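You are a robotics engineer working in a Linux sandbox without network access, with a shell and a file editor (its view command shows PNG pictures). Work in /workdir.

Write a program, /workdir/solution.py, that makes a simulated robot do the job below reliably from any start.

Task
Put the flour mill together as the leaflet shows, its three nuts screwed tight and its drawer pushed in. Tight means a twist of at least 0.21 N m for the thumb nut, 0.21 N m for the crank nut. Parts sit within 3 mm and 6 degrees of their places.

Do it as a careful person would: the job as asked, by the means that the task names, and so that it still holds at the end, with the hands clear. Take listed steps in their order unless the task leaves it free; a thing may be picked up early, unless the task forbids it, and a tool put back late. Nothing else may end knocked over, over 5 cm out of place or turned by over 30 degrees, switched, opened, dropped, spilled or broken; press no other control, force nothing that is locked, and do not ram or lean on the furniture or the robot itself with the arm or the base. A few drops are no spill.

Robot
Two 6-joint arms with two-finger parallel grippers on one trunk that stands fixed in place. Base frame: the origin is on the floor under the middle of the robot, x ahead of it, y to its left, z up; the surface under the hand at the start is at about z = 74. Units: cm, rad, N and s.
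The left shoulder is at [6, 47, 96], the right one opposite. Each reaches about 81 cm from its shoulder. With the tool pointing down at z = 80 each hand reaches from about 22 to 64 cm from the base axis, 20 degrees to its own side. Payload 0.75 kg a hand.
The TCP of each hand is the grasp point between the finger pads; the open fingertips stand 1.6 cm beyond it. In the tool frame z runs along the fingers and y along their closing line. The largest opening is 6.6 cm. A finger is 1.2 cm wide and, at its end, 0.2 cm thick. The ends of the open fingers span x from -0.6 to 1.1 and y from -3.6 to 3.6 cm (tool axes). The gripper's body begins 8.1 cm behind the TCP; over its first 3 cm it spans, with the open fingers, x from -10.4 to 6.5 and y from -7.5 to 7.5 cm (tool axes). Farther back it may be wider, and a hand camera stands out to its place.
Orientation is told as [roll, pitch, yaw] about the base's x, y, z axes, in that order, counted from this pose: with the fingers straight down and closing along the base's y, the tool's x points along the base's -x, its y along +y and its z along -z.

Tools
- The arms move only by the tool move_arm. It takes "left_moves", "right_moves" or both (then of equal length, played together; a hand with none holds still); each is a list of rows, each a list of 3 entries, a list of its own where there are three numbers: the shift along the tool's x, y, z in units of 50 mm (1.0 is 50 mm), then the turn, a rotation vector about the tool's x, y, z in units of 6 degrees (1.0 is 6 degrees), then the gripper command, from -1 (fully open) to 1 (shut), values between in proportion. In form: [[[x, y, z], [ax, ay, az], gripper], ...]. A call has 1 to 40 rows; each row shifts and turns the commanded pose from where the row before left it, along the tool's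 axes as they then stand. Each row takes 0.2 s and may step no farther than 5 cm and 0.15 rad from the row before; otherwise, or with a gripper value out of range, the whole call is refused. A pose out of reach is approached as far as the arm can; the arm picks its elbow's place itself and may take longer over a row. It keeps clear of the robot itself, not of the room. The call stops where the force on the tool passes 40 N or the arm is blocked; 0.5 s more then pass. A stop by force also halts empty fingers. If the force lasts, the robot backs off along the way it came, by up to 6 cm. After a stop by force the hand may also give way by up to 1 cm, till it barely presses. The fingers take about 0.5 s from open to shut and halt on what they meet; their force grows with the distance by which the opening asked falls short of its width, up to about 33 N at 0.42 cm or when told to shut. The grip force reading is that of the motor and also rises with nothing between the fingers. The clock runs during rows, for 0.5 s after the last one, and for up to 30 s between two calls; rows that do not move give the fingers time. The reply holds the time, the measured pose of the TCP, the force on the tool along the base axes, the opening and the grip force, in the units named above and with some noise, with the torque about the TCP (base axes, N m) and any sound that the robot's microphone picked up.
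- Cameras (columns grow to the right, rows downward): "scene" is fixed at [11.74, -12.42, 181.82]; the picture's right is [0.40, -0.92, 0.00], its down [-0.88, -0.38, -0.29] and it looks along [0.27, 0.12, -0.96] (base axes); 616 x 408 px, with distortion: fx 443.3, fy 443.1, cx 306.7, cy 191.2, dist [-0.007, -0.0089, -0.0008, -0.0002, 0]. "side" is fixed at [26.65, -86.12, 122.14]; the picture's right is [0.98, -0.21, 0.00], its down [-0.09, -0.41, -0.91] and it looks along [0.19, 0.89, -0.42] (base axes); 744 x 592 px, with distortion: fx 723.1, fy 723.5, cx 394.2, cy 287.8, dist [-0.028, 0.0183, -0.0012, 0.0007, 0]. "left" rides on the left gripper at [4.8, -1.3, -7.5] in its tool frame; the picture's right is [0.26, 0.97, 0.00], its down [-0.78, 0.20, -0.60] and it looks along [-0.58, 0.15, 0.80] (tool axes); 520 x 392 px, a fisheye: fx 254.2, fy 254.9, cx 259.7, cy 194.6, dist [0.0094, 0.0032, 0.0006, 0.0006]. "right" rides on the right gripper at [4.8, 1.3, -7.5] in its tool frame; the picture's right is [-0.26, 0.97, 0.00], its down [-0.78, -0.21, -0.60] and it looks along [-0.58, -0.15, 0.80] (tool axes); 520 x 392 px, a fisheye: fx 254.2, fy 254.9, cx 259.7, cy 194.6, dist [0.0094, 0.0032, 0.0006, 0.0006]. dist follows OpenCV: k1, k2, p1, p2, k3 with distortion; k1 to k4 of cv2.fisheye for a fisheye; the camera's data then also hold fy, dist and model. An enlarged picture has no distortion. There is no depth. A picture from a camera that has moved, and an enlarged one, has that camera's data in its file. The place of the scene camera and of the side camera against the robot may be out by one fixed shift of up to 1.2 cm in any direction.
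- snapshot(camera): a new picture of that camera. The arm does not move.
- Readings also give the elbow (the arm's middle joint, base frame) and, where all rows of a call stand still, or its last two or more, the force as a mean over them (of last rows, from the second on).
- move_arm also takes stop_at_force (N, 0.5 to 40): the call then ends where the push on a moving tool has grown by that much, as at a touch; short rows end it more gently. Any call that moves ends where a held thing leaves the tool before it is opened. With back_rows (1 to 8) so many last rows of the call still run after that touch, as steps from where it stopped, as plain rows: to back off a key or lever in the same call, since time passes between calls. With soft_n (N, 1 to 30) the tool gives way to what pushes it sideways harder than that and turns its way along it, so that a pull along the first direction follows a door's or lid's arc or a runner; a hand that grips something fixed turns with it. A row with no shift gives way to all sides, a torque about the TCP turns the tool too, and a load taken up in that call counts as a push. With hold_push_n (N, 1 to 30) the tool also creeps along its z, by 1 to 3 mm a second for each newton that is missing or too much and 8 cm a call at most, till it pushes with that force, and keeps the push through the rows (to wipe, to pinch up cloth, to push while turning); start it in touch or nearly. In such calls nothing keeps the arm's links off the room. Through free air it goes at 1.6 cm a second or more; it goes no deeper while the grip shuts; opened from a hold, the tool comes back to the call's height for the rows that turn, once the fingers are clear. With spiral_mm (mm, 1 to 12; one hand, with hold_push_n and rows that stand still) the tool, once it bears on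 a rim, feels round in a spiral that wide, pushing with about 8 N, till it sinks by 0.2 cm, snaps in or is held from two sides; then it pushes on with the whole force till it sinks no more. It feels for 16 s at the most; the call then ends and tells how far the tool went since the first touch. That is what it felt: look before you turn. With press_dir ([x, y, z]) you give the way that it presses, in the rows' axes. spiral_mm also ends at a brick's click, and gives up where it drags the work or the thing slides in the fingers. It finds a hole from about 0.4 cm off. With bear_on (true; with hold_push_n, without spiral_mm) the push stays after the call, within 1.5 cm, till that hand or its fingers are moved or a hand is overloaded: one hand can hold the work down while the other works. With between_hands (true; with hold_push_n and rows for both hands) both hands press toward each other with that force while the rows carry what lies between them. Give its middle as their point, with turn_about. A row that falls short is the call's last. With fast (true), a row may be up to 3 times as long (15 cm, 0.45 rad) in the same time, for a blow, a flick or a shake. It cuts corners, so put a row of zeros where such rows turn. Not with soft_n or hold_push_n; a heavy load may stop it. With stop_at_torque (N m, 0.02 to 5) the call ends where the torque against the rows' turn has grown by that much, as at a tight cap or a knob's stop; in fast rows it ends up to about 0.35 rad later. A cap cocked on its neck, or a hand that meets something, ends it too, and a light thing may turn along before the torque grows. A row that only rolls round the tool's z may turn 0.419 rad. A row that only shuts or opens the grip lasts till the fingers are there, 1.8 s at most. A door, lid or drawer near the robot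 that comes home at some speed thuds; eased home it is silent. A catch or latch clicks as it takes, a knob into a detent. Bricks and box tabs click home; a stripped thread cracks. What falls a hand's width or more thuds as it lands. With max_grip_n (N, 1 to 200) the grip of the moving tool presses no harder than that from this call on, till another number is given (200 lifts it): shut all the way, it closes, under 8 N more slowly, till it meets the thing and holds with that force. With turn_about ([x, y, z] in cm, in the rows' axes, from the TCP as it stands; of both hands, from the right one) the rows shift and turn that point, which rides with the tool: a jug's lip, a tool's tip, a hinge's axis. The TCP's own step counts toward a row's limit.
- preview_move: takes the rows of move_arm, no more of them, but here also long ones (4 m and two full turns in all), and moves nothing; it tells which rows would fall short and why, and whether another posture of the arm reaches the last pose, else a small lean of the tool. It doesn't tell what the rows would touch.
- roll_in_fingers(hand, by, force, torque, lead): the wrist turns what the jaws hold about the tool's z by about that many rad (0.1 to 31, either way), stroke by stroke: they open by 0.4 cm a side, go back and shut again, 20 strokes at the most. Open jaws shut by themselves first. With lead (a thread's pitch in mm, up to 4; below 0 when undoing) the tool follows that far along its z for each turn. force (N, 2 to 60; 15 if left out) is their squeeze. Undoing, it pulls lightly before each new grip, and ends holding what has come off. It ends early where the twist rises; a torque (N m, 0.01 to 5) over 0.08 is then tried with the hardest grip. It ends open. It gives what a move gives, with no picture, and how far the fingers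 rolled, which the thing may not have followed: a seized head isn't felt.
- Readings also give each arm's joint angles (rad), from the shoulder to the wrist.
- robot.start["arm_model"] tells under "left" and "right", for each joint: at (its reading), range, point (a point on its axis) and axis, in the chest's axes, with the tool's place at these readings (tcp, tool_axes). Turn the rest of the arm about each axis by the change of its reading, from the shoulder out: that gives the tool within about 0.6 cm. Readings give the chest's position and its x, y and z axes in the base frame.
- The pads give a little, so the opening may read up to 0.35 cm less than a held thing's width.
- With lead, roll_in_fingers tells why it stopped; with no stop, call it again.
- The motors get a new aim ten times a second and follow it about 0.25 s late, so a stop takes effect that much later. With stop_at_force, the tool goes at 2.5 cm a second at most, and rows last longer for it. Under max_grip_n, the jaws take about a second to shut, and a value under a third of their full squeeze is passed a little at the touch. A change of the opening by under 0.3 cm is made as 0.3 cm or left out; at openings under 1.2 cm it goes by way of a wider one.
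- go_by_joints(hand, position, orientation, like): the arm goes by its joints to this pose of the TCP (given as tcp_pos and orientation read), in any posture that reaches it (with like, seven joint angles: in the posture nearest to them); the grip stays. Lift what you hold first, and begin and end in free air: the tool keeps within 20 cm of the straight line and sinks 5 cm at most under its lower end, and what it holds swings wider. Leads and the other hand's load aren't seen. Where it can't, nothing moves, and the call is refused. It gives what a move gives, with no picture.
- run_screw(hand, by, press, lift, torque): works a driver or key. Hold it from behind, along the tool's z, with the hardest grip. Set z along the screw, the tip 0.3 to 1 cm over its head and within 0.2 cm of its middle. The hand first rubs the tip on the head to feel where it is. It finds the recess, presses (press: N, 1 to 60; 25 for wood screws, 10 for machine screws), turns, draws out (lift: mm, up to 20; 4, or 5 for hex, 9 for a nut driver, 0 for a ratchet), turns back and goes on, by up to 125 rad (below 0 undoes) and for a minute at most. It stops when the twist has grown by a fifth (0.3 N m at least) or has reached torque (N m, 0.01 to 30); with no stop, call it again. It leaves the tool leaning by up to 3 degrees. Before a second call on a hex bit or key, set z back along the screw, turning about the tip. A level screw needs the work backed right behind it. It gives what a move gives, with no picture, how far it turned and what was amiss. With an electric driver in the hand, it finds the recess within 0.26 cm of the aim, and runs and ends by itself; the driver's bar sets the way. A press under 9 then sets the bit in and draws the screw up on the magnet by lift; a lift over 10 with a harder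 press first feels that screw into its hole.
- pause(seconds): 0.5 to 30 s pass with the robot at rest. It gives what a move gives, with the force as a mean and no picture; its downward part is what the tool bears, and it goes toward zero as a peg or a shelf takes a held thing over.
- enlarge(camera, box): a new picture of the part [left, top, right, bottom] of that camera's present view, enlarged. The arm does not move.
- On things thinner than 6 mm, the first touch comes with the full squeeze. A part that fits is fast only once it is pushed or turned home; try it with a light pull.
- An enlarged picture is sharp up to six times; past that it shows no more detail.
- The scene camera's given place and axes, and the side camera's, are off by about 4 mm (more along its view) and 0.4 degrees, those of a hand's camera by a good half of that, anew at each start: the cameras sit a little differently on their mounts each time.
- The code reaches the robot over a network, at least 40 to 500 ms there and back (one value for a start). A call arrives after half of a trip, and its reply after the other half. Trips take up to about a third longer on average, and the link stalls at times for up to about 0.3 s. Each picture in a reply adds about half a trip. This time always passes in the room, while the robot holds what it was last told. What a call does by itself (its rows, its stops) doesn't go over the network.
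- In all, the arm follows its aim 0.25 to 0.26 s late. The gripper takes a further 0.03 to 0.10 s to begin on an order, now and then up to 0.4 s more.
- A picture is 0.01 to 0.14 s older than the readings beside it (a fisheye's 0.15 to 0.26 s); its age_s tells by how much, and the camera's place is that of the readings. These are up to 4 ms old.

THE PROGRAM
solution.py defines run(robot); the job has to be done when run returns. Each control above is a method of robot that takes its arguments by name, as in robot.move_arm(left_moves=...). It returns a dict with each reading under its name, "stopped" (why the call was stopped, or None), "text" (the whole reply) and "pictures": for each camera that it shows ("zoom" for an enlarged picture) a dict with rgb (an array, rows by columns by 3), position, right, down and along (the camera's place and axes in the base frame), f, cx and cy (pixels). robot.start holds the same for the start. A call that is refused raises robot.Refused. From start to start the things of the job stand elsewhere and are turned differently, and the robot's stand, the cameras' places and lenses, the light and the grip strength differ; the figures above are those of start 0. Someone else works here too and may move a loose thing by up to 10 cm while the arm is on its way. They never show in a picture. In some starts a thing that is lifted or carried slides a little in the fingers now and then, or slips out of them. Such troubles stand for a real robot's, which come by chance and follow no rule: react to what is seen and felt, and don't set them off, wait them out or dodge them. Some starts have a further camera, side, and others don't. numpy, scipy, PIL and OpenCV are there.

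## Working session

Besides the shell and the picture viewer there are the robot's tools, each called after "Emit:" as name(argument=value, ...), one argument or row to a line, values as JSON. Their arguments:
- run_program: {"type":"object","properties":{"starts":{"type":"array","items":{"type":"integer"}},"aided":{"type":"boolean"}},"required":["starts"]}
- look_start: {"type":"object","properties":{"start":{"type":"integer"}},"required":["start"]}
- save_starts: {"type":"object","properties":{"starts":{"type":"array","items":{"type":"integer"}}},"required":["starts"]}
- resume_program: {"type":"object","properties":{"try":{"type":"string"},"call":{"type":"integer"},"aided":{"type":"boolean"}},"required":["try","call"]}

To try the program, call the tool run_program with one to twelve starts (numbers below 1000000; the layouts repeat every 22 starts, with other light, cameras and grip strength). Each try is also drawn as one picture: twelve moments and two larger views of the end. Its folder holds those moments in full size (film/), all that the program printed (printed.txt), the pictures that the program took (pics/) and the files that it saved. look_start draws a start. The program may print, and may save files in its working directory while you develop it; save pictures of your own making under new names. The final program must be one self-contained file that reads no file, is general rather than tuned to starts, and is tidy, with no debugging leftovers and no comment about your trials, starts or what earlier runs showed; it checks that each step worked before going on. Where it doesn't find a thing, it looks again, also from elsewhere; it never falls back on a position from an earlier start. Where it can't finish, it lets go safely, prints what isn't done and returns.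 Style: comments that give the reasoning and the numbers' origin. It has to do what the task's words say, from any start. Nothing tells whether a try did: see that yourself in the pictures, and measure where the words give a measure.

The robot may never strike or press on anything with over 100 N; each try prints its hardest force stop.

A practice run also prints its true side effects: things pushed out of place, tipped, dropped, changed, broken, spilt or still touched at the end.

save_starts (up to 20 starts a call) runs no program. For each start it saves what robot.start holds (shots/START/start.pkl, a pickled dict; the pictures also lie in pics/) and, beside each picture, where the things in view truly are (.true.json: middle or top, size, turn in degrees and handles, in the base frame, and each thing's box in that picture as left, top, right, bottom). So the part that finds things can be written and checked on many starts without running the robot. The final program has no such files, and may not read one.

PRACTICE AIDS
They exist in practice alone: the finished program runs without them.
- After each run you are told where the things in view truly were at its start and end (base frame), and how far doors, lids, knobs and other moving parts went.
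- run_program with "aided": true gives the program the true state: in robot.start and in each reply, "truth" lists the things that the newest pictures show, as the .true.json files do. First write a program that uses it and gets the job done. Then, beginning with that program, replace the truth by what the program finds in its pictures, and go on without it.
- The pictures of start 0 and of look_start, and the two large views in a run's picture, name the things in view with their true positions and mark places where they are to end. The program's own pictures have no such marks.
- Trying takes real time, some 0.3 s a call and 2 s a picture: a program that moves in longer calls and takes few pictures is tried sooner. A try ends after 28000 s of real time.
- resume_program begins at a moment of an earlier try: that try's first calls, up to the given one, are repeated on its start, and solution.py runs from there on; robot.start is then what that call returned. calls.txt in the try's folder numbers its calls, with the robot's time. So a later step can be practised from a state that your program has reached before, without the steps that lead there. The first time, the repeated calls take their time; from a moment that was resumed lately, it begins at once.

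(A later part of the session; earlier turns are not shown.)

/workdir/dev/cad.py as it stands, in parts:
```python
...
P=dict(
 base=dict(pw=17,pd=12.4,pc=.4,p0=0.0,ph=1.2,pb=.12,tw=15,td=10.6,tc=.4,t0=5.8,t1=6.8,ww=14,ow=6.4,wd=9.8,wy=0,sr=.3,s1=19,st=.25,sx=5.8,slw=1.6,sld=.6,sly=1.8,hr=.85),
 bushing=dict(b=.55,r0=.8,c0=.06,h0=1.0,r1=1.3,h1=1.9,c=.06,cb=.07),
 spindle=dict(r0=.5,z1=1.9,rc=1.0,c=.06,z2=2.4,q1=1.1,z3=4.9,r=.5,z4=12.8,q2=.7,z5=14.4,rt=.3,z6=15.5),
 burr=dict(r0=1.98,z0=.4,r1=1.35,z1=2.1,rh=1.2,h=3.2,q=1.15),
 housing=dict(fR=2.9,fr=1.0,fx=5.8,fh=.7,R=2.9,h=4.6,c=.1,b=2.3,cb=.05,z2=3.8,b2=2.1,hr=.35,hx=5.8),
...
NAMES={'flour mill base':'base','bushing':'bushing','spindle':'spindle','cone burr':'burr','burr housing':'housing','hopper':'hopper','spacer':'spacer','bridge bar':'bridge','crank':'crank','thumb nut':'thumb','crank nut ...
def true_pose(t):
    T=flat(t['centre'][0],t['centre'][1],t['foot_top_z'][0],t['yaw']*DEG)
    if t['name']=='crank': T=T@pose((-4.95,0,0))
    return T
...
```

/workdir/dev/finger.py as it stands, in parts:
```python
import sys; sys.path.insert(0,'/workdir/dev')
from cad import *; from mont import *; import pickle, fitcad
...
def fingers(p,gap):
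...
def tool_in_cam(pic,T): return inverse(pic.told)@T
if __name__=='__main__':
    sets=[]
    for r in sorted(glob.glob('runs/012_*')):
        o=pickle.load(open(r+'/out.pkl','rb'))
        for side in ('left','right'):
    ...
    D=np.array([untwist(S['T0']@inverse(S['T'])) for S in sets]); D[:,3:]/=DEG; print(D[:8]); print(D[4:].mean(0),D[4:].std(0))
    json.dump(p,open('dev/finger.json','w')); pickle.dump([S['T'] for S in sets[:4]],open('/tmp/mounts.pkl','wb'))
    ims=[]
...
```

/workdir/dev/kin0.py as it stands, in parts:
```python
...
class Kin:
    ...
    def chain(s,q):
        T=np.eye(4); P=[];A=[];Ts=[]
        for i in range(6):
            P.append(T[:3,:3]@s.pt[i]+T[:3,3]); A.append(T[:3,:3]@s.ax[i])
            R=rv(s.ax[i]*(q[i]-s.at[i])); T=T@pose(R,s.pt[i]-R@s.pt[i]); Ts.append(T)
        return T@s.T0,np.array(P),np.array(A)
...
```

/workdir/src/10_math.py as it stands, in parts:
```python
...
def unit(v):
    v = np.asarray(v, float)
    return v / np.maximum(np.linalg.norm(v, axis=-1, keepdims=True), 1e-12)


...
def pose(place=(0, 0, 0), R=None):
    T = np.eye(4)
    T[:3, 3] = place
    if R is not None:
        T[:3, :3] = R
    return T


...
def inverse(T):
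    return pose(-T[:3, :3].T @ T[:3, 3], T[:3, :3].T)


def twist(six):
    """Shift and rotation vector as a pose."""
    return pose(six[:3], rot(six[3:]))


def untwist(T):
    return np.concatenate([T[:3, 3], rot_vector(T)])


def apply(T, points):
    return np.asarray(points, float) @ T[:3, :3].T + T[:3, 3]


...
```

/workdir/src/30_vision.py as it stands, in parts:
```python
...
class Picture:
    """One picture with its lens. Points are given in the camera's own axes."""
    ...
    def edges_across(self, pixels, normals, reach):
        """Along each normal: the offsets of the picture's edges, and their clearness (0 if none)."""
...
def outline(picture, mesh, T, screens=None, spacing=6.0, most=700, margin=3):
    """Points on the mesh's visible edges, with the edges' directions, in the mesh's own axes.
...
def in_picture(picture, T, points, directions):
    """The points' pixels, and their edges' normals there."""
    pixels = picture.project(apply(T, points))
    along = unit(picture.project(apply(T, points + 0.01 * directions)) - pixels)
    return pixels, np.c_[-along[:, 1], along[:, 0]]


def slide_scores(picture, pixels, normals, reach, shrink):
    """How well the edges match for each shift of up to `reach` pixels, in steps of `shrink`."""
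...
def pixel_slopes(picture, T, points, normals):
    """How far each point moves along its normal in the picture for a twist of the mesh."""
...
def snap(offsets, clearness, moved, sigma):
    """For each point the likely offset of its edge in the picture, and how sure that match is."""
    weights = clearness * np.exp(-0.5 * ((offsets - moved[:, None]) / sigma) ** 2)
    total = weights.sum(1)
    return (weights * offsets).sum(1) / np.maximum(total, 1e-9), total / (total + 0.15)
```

View /tmp/m.png

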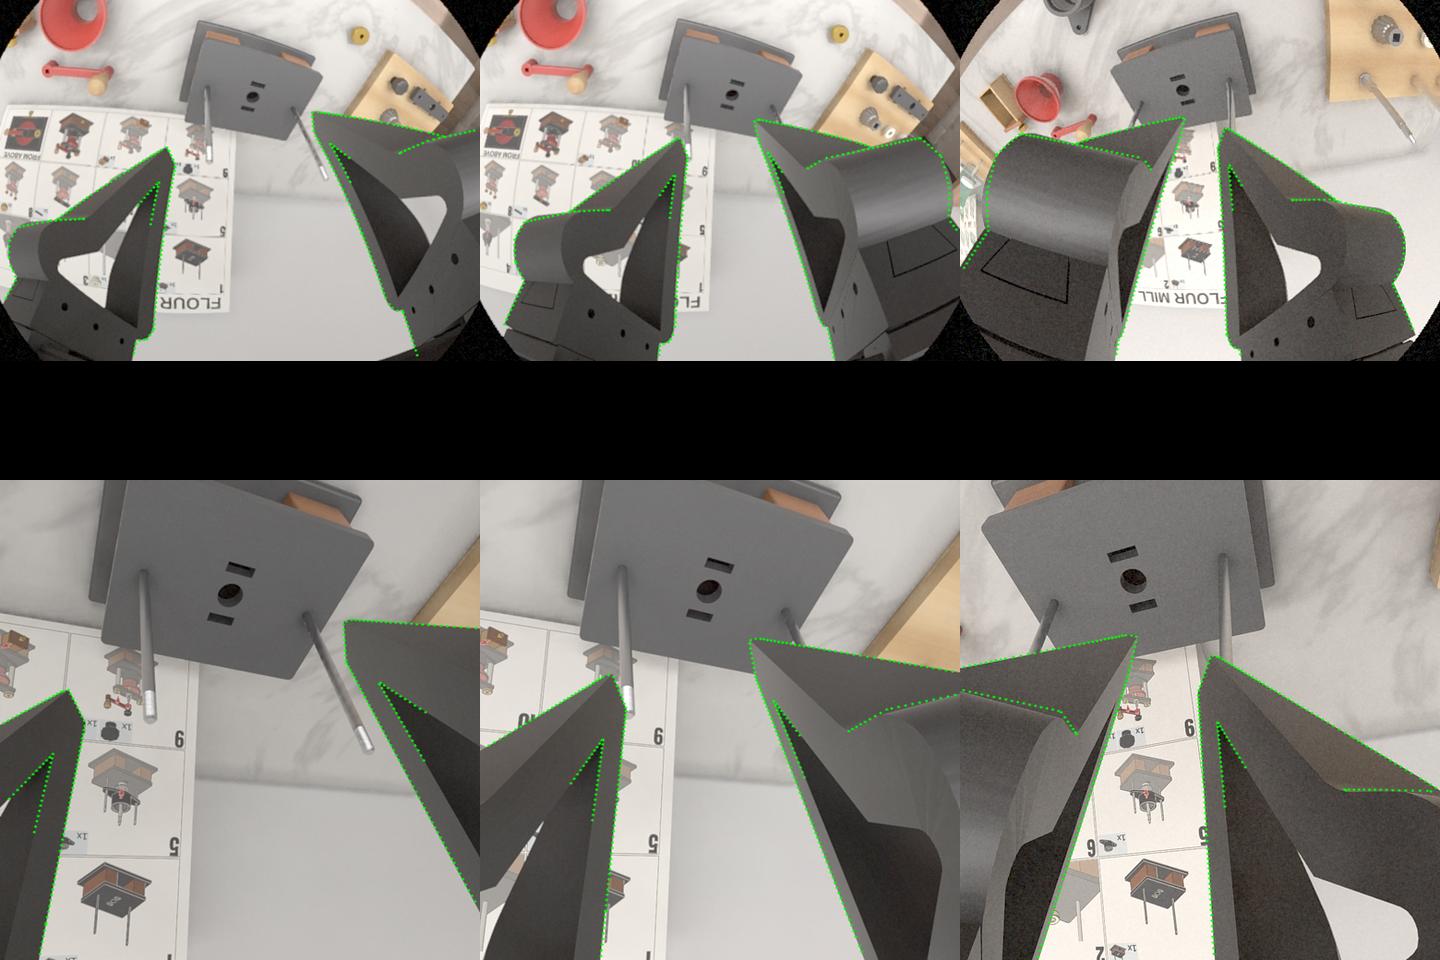

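```bash
cd /workdir && cat > dev/hid.py <<'E'
import sys; sys.path.insert(0,'/workdir/dev')
from finger import *; import cad
P['base'].update(sr=.3,sx=5.62,p0=0,ph=1.2,pb=.12,tw=15,td=11.2,hr=.82)
def adj(T):
    p=T[:3,3]; A=np.zeros((6,6)); A[:3,:3]=A[3:,3:]=T[:3,:3]; A[:3,3:]=np.array([[0,-p[2],p[1]],[p[2],0,-p[0]],[-p[1],p[0],0]])@T[:3,:3]; return A
def solve(run,mounts):
    o=pickle.load(open(run+'/out.pkl','rb'))
    obs=[dict(n=NAMES[t['name']],m=getattr(cad,NAMES[t['name']])(P[NAMES[t['name']]]),T0=true_pose(t),T=true_pose(t)) for t in o['truth'] if t['name'] in NAMES and t['name'] not in('spindle',)]
    V=[]
    for s in o['shots']:
        if s['tag']=='grip' and s['gap']<6: continue
        pic=Picture(s['pic']); M=mounts[s['side']]; scr=apply(M,fingers(F,s['gap']+0).triangles); C=s['T']@inverse(M)
        best=None
        pts=[]
        for b in obs:
            p,d=outline(pic,b['m'],inverse(C)@b['T'],scr,spacing=3); pts.append((apply(b['T'],p),d@b['T'][:3,:3].T))
        p=np.concatenate([a for a,b in pts]); d=np.concatenate([b for a,b in pts])
        if len(p)<80: continue
        for r in np.arange(-8,8.1,1.5)*DEG:
            C2=C@twist([0,0,0,0,0,r]); px,nr=in_picture(pic,inverse(C2),p,d); sc,st=slide_scores(pic,px,nr,40,2); j,i=np.unravel_index(sc.argmax(),sc.shape)
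            if best is None or sc.max()>best[0]: best=(sc.max(),C2@twist([0,0,0,st[j]/pic.f,-st[i]/pic.f,0]))
        V.append(dict(s=s,pic=pic,M=M,scr=scr,C=best[1],C0=C,sc=best[0]))
    for it,sg in enumerate((5,4,3,3,2,2,1.5,1.2,1,.8,.8,.7)):
        n=6*len(obs); N=n+6*len(V); H=np.zeros((N,N)); g=np.zeros(N)
        for vi,v in enumerate(V):
            sup=[]; c=n+6*vi
            for bi,b in enumerate(obs):
                T=inverse(v['C'])@b['T']; pic=v['pic']; p,d=outline(pic,b['m'],T,v['scr'],spacing=3)
                if len(p)<15: continue
                px,nr=in_picture(pic,T,p,d); off,cl=pic.edges_across(px,nr,max(4,2.5*sg)); e,w=snap(off,cl,np.zeros(len(px)),sg)
                Jp=pixel_slopes(pic,T,p,nr); J=np.c_[Jp,-Jp@adj(inverse(T))]; idx=np.r_[6*bi:6*bi+6,c:c+6]; ww=w/(sg*sg*3)
                H[np.ix_(idx,idx)]+=J.T@(J*ww[:,None]); g[idx]+=J.T@(ww*e); sup+=list(w)
            v['sup']=np.mean(sup); v['n']=len(sup); sd=np.array([1,1,1,.1,.1,.1]); H[c:c+6,c:c+6]+=np.diag(1/sd**2); g[c:c+6]+=untwist(inverse(v['C'])@v['C0'])/sd**2
        for bi,b in enumerate(obs):
            sd=np.array([.03,.03,.01,.001,.001,.005])*(0.01 if it<6 else 1)*(3 if b['n'] in('crank','drawer') else 1); c=6*bi; H[c:c+6,c:c+6]+=np.diag(1/sd**2); g[c:c+6]+=untwist(inverse(b['T'])@b['T0'])/sd**2
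        x=np.linalg.solve(H,g); Cv=np.linalg.inv(H)
        for bi,b in enumerate(obs): b['T']=b['T']@twist(x[6*bi:6*bi+6])
        for vi,v in enumerate(V): c=n+6*vi; v['C']=v['C']@twist(x[c:c+6]); v['cov']=Cv[c:c+6,c:c+6]
    res=[]
    for v in V:
        s=v['s']; true=v['C']@v['M']; e=untwist(inverse(s['T'])@true); A=adj(inverse(v['M']))
        res.append(dict(side=s['side'],tag=s['tag'],T=s['T'],true=true,q=s['q'],cmd=s['cmd'],sup=v['sup'],n=v['n'],cov=A@v['cov']@A.T))
    pickle.dump((o['start'],res),open(run+'/hid.pkl','wb'))
    return res
if __name__=='__main__':
    Ts=pickle.load(open('/tmp/mounts.pkl','rb'))
    for k,r in enumerate(sorted(glob.glob('runs/012_*'))):
        res=solve(r,dict(left=Ts[2*k],right=Ts[2*k+1]))
        for v in res:
            e=untwist(inverse(v['T'])@v['true']); e[3:]/=DEG
            if k==0: print(v['side'][0],v['tag'],'%.2f %4d'%(v['sup'],v['n']),np.round(e,2),np.round(v['q'],2))
E
time python dev/hid.py
```

```text
r grip 0.57  893 [-0.15  0.64 -0.45 -1.93 -1.35  4.63] [ 0.87  0.4   1.26 -0.07  1.25  0.28]
r grip 0.59  867 [-0.16  0.65 -0.46 -1.97 -1.26  4.64] [ 0.87  0.41  1.25 -0.07  1.26  0.28]
r back 0.59  876 [-0.13  0.62 -0.4  -1.99 -1.29  4.64] [ 0.87  0.43  1.24 -0.07  1.26  0.27]
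r back 0.59  874 [-0.14  0.67 -0.43 -1.92 -1.29  4.68] [ 0.87  0.41  1.25 -0.07  1.25  0.28]
r back 0.59  892 [-0.18  0.65 -0.43 -1.93 -1.2   4.67] [ 0.87  0.44  1.24 -0.07  1.26  0.28]
r back 0.59  872 [-0.14  0.65 -0.44 -1.88 -1.25  4.67] [ 0.87  0.4   1.26 -0.07  1.25  0.27]
r back 0.58  862 [-0.15  0.64 -0.42 -1.96 -1.25  4.57] [ 0.87  0.41  1.24 -0.07  1.26  0.27]
r back 0.59  883 [-0.11  0.65 -0.44 -1.93 -1.29  4.64] [ 0.87  0.42  1.25 -0.07  1.25  0.28]
r roll 0.49 1154 [ 0.16  0.64 -0.44 -2.23 -0.7   4.56] [ 0.87  0.42  1.25 -0.07  1.25  0.62]
r roll 0.52 1213 [ 0.32  0.56 -0.43 -2.35  0.12  4.58] [ 0.87  0.42  1.25 -0.07  1.25  0.97]
r roll 0.55  967 [ 0.41  0.48 -0.4  -2.05  1.18  4.61] [ 0.87  0.42  1.25 -0.07  1.25  1.32]
r roll 0.52 1213 [ 0.29  0.57 -0.43 -2.3   0.18  4.63] [ 0.87  0.42  1.25 -0.07  1.25  0.98]
r roll 0.51 1155 [ 0.15  0.64 -0.42 -2.29 -0.73  4.57] [ 0.87  0.42  1.25 -0.07  1.25  0.63]
r roll 0.59  878 [-0.12  0.64 -0.44 -1.98 -1.31  4.66] [ 0.87  0.42  1.25 -0.07  1.25  0.28]
r roll 0.57  690 [-0.4   0.57 -0.41 -1.39 -1.86  4.7 ] [ 0.87  0.42  1.25 -0.07  1.25 -0.08]
r roll 0.56  785 [-0.42  0.46 -0.4  -0.55 -2.49  4.49] [ 0.87  0.42  1.25 -0.07  1.25 -0.42]
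r roll 0.57  691 [-0.38  0.61 -0.4  -1.32 -1.9   4.74] [ 0.87  0.42  1.25 -0.07  1.25 -0.08]
r roll 0.58  876 [-0.16  0.65 -0.43 -2.02 -1.24  4.63] [ 0.87  0.42  1.25 -0.07  1.25  0.28]
r rand 0.53  965 [-0.41  0.23 -0.75  0.02 -2.55  5.21] [ 0.7  -0.16  2.02  0.29  0.83 -0.52]
r rand 0.62  337 [ 0.34  0.55 -0.4  -1.67  0.72  5.07] [ 1.18  0.44  1.49 -1.13  0.78  1.3 ]
r rand 0.53 1013 [ 0.44  0.54 -0.46 -2.16  0.66  4.45] [ 0.98  0.29  1.35 -0.26  1.32  1.13]
r rand 0.56  368 [-0.65 -0.17 -0.59  1.62 -2.04  5.37] [ 0.87  0.28  1.6   0.78  0.55 -0.96]
r rand 0.51  919 [ 0.01  0.51 -0.4  -1.89 -1.73  4.17] [ 0.7   0.44  1.07 -0.01  1.5   0.19]
r rand 0.51  812 [ 0.73  0.38 -0.56 -1.67  1.26  4.54] [ 1.15  0.07  1.77 -0.71  1.2   1.45]
r rand 0.49 1090 [-0.16  0.65 -0.51 -1.95 -1.01  4.77] [ 0.82  0.27  1.39 -0.02  1.16  0.42]
r rand 0.54 1053 [ 0.27  0.36 -0.29 -2.38 -1.34  4.34] [ 0.59  0.37  1.32 -0.    1.47  0.49]
r rand 0.50  820 [-0.52  0.4  -0.85  0.17 -2.46  5.14] [ 0.73 -0.11  1.91  0.32  0.9  -0.54]
r rand 0.52 1070 [-0.11  0.69 -0.36 -2.09 -1.67  4.2 ] [0.94 0.45 1.16 0.02 1.46 0.15]
r rand 0.54  934 [-0.38  0.77 -0.45 -1.64 -1.76  4.69] [ 1.04  0.44  1.22 -0.03  1.3   0.02]
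r rand 0.67  129 [ 0.25  0.36 -0.5  -1.52  1.13  5.  ] [ 0.93  0.21  1.75 -0.88  0.88  1.28]
r rand 0.54  733 [-0.37 -0.09 -0.7   1.38 -2.45  5.31] [ 0.68  0.06  1.99  0.82  0.51 -0.79]
r rand 0.55  716 [-0.72  0.41 -0.46  0.19 -2.65  4.51] [ 0.96  0.38  1.22  0.13  1.27 -0.7 ]
r rand 0.54  978 [-0.17  0.58 -0.4  -0.65 -2.74  4.55] [ 0.74  0.25  1.47  0.04  1.28 -0.33]
r rand 0.53 1206 [ 0.28  0.72 -0.37 -2.25 -0.05  4.24] [ 1.02  0.53  1.   -0.22  1.5   0.79]
r rand 0.46  350 [-0.45 -0.37 -0.49  1.88 -2.31  4.74] [ 0.45  0.19  1.77  1.13  0.83 -1.25]
r rand 0.59  466 [-0.53  0.12 -0.45 -0.1  -2.24  5.34] [ 0.93  0.36  1.48 -0.03  0.67 -0.4 ]
r rand 0.46  380 [-0.66  0.21 -0.59  0.52 -2.5   4.21] [ 0.8   0.77  0.61  0.26  1.33 -0.75]
r rand 0.54  417 [ 0.11  0.57 -0.49 -2.06 -0.82  4.56] [ 0.91  0.52  1.03 -0.37  1.26  0.56]
r rand 0.59  437 [-0.41  0.6  -0.7  -0.65 -1.8   5.43] [ 0.95  0.06  1.88 -0.32  0.36  0.42]
r rand 0.52  512 [-0.28  0.04 -0.74 -0.26 -1.86  5.5 ] [ 0.6  -0.17  2.14 -0.2   0.55 -0.2 ]
r rand 0.43  350 [-0.41 -0.28 -0.51 -1.08 -2.4   4.58] [ 0.89  0.83  0.62  0.06  1.14 -0.42]
r rand 0.51  804 [-0.15  0.38 -0.64  0.29 -2.96  4.76] [ 0.52  0.18  1.56  0.27  1.22 -0.58]
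r rand 0.55  419 [ 0.23  0.64 -0.42 -1.68 -0.28  5.26] [ 1.08  0.2   1.81 -1.16  0.62  1.01]
l grip 0.60  906 [-0.2  -0.37 -0.33  0.29 -1.52 -1.08] [ 0.92  0.53  1.05 -0.08  1.34  0.32]
l grip 0.60  895 [-0.24 -0.36 -0.32  0.37 -1.49 -1.01] [ 0.92  0.53  1.04 -0.08  1.34  0.32]
l back 0.62  898 [-0.24 -0.35 -0.33  0.31 -1.49 -1.03] [ 0.92  0.56  1.03 -0.08  1.34  0.32]
l back 0.60  900 [-0.23 -0.37 -0.35  0.35 -1.52 -1.03] [ 0.92  0.53  1.05 -0.08  1.33  0.32]
l back 0.60  899 [-0.19 -0.37 -0.34  0.36 -1.57 -1.07] [ 0.92  0.53  1.05 -0.08  1.33  0.32]
l back 0.62  909 [-0.25 -0.35 -0.31  0.27 -1.45 -1.09] [ 0.92  0.56  1.04 -0.08  1.34  0.32]
l back 0.61  904 [-0.2  -0.37 -0.34  0.33 -1.51 -1.03] [ 0.92  0.56  1.03 -0.08  1.34  0.32]
l back 0.61  905 [-0.2  -0.34 -0.31  0.28 -1.57 -1.05] [ 0.92  0.56  1.05 -0.08  1.33  0.32]
l roll 0.65  813 [-0.27 -0.27 -0.28 -0.23 -1.78 -1.02] [ 0.92  0.56  1.05 -0.08  1.34 -0.03]
l roll 0.60 1063 [-0.41 -0.22 -0.29 -0.84 -1.61 -1.07] [ 0.92  0.56  1.05 -0.08  1.33 -0.37]
l roll 0.60 1031 [-0.44 -0.02 -0.28 -1.26 -1.23 -1.03] [ 0.92  0.56  1.05 -0.08  1.33 -0.72]
l roll 0.61 1060 [-0.41 -0.18 -0.26 -0.83 -1.56 -1.04] [ 0.92  0.56  1.04 -0.08  1.34 -0.38]
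l roll 0.66  805 [-0.33 -0.27 -0.3  -0.27 -1.71 -1.  ] [ 0.92  0.56  1.04 -0.08  1.33 -0.04]
l roll 0.61  903 [-0.21 -0.38 -0.33  0.32 -1.47 -1.  ] [ 0.92  0.55  1.04 -0.08  1.34  0.32]
l roll 0.59 1107 [-0.05 -0.42 -0.35  0.87 -1.27 -1.03] [ 0.92  0.55  1.04 -0.08  1.33  0.66]
l roll 0.61  901 [ 0.04 -0.43 -0.35  1.17 -0.8  -1.04] [ 0.92  0.55  1.04 -0.08  1.34  1.02]
l roll 0.58 1114 [-0.05 -0.42 -0.34  0.86 -1.28 -1.01] [ 0.92  0.55  1.04 -0.08  1.34  0.67]
l roll 0.62  911 [-0.23 -0.37 -0.32  0.37 -1.49 -1.  ] [ 0.92  0.55  1.04 -0.08  1.34  0.33]
l rand 0.58  854 [ 0.02 -0.23 -0.29  1.11 -1.31 -0.94] [ 0.85  0.21  1.52 -0.22  1.26  0.8 ]
l rand 0.54  830 [ 0.09 -0.03 -0.3  -1.32  0.01 -0.76] [ 0.58 -0.05  2.18  1.26  0.51 -1.71]
l rand 0.62  434 [ 0.12 -0.56 -0.44  1.39 -0.25 -1.12] [ 1.07  0.69  0.93 -0.58  1.21  1.49]
l rand 0.62  524 [ 0.22 -0.36 -0.37  1.26 -0.63 -1.19] [ 0.95  0.7   0.66 -0.2   1.7   1.34]
l rand 0.54  724 [ 0.29 -0.06 -0.2  -0.95  0.65 -0.93] [ 0.26  0.22  1.94  1.3   0.9  -2.08]
l rand 0.60  619 [ 0.15 -0.45 -0.47  1.43 -0.19 -1.2 ] [ 1.06  0.82  0.61 -0.4   1.49  1.46]
l rand 0.58  941 [-0.11 -0.26 -0.21  0.22 -1.65 -1.08] [ 0.82  0.56  1.09 -0.07  1.43  0.29]
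l rand 0.69  400 [-0.03 -0.88 -0.5   1.75 -0.26 -1.  ] [ 1.2   0.66  1.11 -0.77  0.8   1.44]
l rand 0.57 1000 [-0.32 -0.29 -0.24 -0.55 -1.13 -0.93] [ 0.86  0.15  1.88  0.71  0.48 -0.55]
l rand 0.57  127 [-0.09 -0.28 -0.21  0.05 -1.6  -0.65] [0.61 0.07 1.83 0.31 0.52 0.07]
l rand 0.63  512 [-0.24 -0.84 -0.41  1.43 -1.07 -1.1 ] [ 1.2   0.38  1.4  -0.47  0.56  0.96]
l rand 0.61  439 [-0.28 -0.57 -0.5   1.36 -0.77 -1.07] [ 1.07  0.38  1.42 -0.63  0.94  1.01]
l rand 0.59  982 [-0.46 -0.09 -0.17 -1.28 -1.17 -0.84] [ 0.93  0.24  1.57  0.31  0.83 -0.92]
l rand 0.61  776 [ 0.16 -0.17 -0.14  1.13 -0.95 -0.86] [ 0.74  0.09  1.77 -0.05  1.27  1.12]
l rand 0.58  585 [-0.36 -0.54 -0.59  1.14 -1.24 -1.2 ] [ 1.2   0.43  1.28 -0.68  1.07  0.84]
l rand 0.60  906 [-0.09 -0.42 -0.38  1.03 -1.04 -1.07] [ 0.95  0.5   1.07 -0.24  1.38  0.84]
l rand 0.62  527 [ 0.03 -0.59 -0.46  1.46 -0.61 -1.  ] [ 1.01  0.42  1.41 -0.59  1.    1.28]
l rand 0.59  776 [-0.06  0.01 -0.1  -1.43 -0.88 -1.16] [ 0.58  0.4   1.21  0.03  1.51 -0.9 ]
l rand 0.59  422 [-0.03 -0.52 -0.47  1.19 -1.02 -1.15] [ 1.04  0.55  1.04 -0.48  1.26  1.09]
l rand 0.67  417 [-0.11 -0.56 -0.53  1.36 -0.42 -1.14] [ 1.09  0.68  0.95 -0.53  1.2   1.18]
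l rand 0.56  897 [-0.13  0.09 -0.18 -0.65 -1.25 -0.82] [ 0.55 -0.14  1.96  0.4   0.87 -0.52]
l rand 0.61  850 [-0.41 -0.35 -0.36 -0.2  -1.7  -0.99] [ 1.02  0.45  1.16 -0.06  1.19 -0.03]
l rand 0.63  849 [-0.37 -0.33 -0.42  0.25 -1.66 -0.96] [ 1.    0.18  1.71 -0.3   0.9   0.18]
l rand 0.61  623 [-0.19 -0.09 -0.16  0.43 -1.48 -1.04] [ 0.72  0.28  1.5  -0.2   1.18  0.28]
real	0m39.683s
user	0m41.937s
sys	0m0.503s
```

```bash
cd /workdir && cat > dev/hid2.py <<'E'
import sys; sys.path.insert(0,'/workdir/dev')
from hid import *; from kin0 import Kin
def torque(kin,q):
    T,Pt,A=kin.chain(q); W=T[:3,3]-20*T[:3,2]
    ms=[(.93,Pt[1]+.74*(Pt[2]-Pt[1]),2),(1.14,Pt[2]+.53*(W-Pt[2]),4),(.96,apply(T,[-2,0,-10.]),6)]
    tau=np.zeros(6)
    for m,c,n in ms:
        for j in range(n): tau[j]+=np.cross(c-Pt[j],[0,0,-9.81*m])@A[j]/100
    return tau
if __name__=='__main__':
  for r in sorted(glob.glob('runs/012_*')):
    st,res=pickle.load(open(r+'/hid.pkl','rb'))
    for side in ('right','left'):
        kin=Kin(st,side); V=[v for v in res if v['side']==side and v['n']>300 and v['sup']>.4]
        for mode in ('off','off+flex','off+flex+tool','all'):
            rows=[];ys=[];Ws=[]
            for v in V:
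                q=kin.ik(v['T'],v['q']); J=kin.jac(q); R=v['T'][:3,:3]; J=np.vstack([R.T@J[:3],R.T@J[3:]]); tau=torque(kin,q)
                B=[J]; sd=[.03]*6
                if 'flex' in mode or mode=='all': B+=[(J*tau)[:,1:]]; sd+=[.005,.01,.03,.03,.03]
                if 'tool' in mode or mode=='all': B+=[np.eye(6)]; sd+=[.1,.1,.1,.01,.01,.01]
                if mode=='all':
                    T,Pt,A=kin.chain(q); W=T[:3,3]-20*T[:3,2]
                    B+=[adj(inverse(v['T'])@pose(Pt[1]))]; sd+=[.2]*3+[.004]*3
                    B+=[np.r_[R.T@unit(Pt[2]-Pt[1]),0,0,0][:,None],np.r_[R.T@unit(W-Pt[2]),0,0,0][:,None]]; sd+=[.2,.2]
                rows.append(np.hstack(B)); ys.append(untwist(inverse(v['T'])@v['true'])); Ws.append(np.linalg.inv(v['cov']+np.diag([.02]*3+[.001]*3)**2))
            H=np.diag(1/np.array(sd)**2)+sum(b.T@w@b for b,w in zip(rows,Ws)); g=sum(b.T@w@y for b,w,y in zip(rows,Ws,ys)); x=np.linalg.solve(H,g)
            e=np.array([y-b@x for b,y in zip(rows,ys)]); e[:,3:]/=DEG
            print(r[-6:],side,mode,'rms',np.sqrt((e**2).mean(0)),'\n    off',x[:6]/DEG,'flex',x[6:11]*1000,'rest',x[11:])
E
python dev/hid2.py
```

```text
start0 right off rms [0.136 0.158 0.165 0.314 0.193 0.129] 
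    off [-0.114 -1.006  0.967  1.819 -1.865  3.864] flex [] rest []
start0 right off+flex rms [0.11  0.156 0.099 0.303 0.21  0.133] 
    off [-0.095 -1.95   3.619  1.763 -2.032  3.913] flex [ 1.663 -9.243  6.514  8.889 47.295] rest []
start0 right off+flex+tool rms [0.096 0.13  0.083 0.163 0.178 0.137] 
    off [-0.206 -1.597  4.167  1.923 -2.057  3.403] flex [  1.502 -11.773   2.265   8.994  27.357] rest [ 0.073  0.11  -0.18   0.005 -0.002  0.007]
start0 right all rms [0.071 0.092 0.065 0.155 0.165 0.08 ] 
    off [-0.684 -0.095  0.897  1.823 -1.861  3.027] flex [ 0.211 -4.465 -1.867  0.923  3.882] rest [ 0.047  0.08  -0.065  0.001 -0.002  0.006 -1.008 -0.344  0.185 -0.004  0.004 -0.     0.259  0.182]
start0 left off rms [0.082 0.074 0.064 0.111 0.151 0.068] 
    off [ 0.428 -0.636  0.571 -0.279 -1.42   1.509] flex [] rest []
start0 left off+flex rms [0.071 0.073 0.062 0.1   0.151 0.067] 
    off [ 0.419 -0.938  2.325 -0.276 -1.423  1.496] flex [ 0.548 -6.34   1.259  1.901  3.921] rest []
start0 left off+flex+tool rms [0.069 0.072 0.067 0.092 0.139 0.066] 
    off [ 0.455 -0.95   2.402 -0.269 -1.42   1.361] flex [ 0.474 -6.667  1.231  2.874 -1.607] rest [ 0.045  0.027  0.064 -0.001 -0.001 -0.003]
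start0 left all rms [0.038 0.036 0.038 0.075 0.103 0.052] 
    off [ 0.194 -0.416 -0.226 -0.548 -1.38   1.109] flex [ 0.206  0.942  0.502  0.088 -8.881] rest [ 0.005  0.008  0.163 -0.003 -0.001 -0.002 -0.661  0.304  0.119 -0.004  0.008 -0.     0.169  0.291]
start3 right off rms [0.13  0.152 0.149 0.444 0.236 0.155] 
    off [ 1.515 -0.21   0.214 -2.416 -1.744  1.561] flex [] rest []
start3 right off+flex rms [0.114 0.153 0.102 0.423 0.239 0.149] 
    off [ 1.523 -0.874  1.615 -2.48  -1.844  1.59 ] flex [ 0.944 -4.644  6.252  3.833 40.892] rest []
start3 right off+flex+tool rms [0.111 0.095 0.095 0.159 0.244 0.169] 
    off [ 1.403 -0.929  2.043 -2.331 -1.915  1.313] flex [ 0.996 -6.052  5.312  4.521 42.431] rest [ 0.041  0.186 -0.025  0.007 -0.     0.003]
start3 right all rms [0.077 0.06  0.051 0.134 0.184 0.074] 
    off [ 0.776 -0.497  0.158 -2.393 -1.827  0.83 ] flex [ 0.402 -1.921 -1.795  0.556  8.526] rest [ 0.003  0.097  0.018  0.003 -0.     0.002 -1.093 -0.214  0.063 -0.009  0.006  0.     0.29   0.303]
start3 left off rms [0.107 0.121 0.065 0.278 0.272 0.113] 
    off [-1.082 -0.487  0.282  1.965  0.397  0.041] flex [] rest []
start3 left off+flex rms [0.097 0.113 0.065 0.265 0.245 0.108] 
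    off [-1.094 -0.159  0.601  1.983  0.345  0.02 ] flex [-0.593 -1.431  0.444  5.476  5.364] rest []
start3 left off+flex+tool rms [0.096 0.069 0.068 0.136 0.223 0.113] 
    off [-0.942  0.289  0.774  1.801  0.472  0.237] flex [-0.756 -3.086 -4.5    2.335  8.001] rest [ 0.035  0.143 -0.149  0.005  0.001 -0.   ]
start3 left all rms [0.051 0.042 0.053 0.097 0.127 0.055] 
    off [-0.518  0.111  0.302  1.732  0.502  0.509] flex [-0.479 -0.696 -2.072 -0.696  0.742] rest [ 0.013  0.017  0.006 -0.001  0.    -0.001  0.192  0.422  0.059 -0.005  0.004  0.     0.162  0.114]
```

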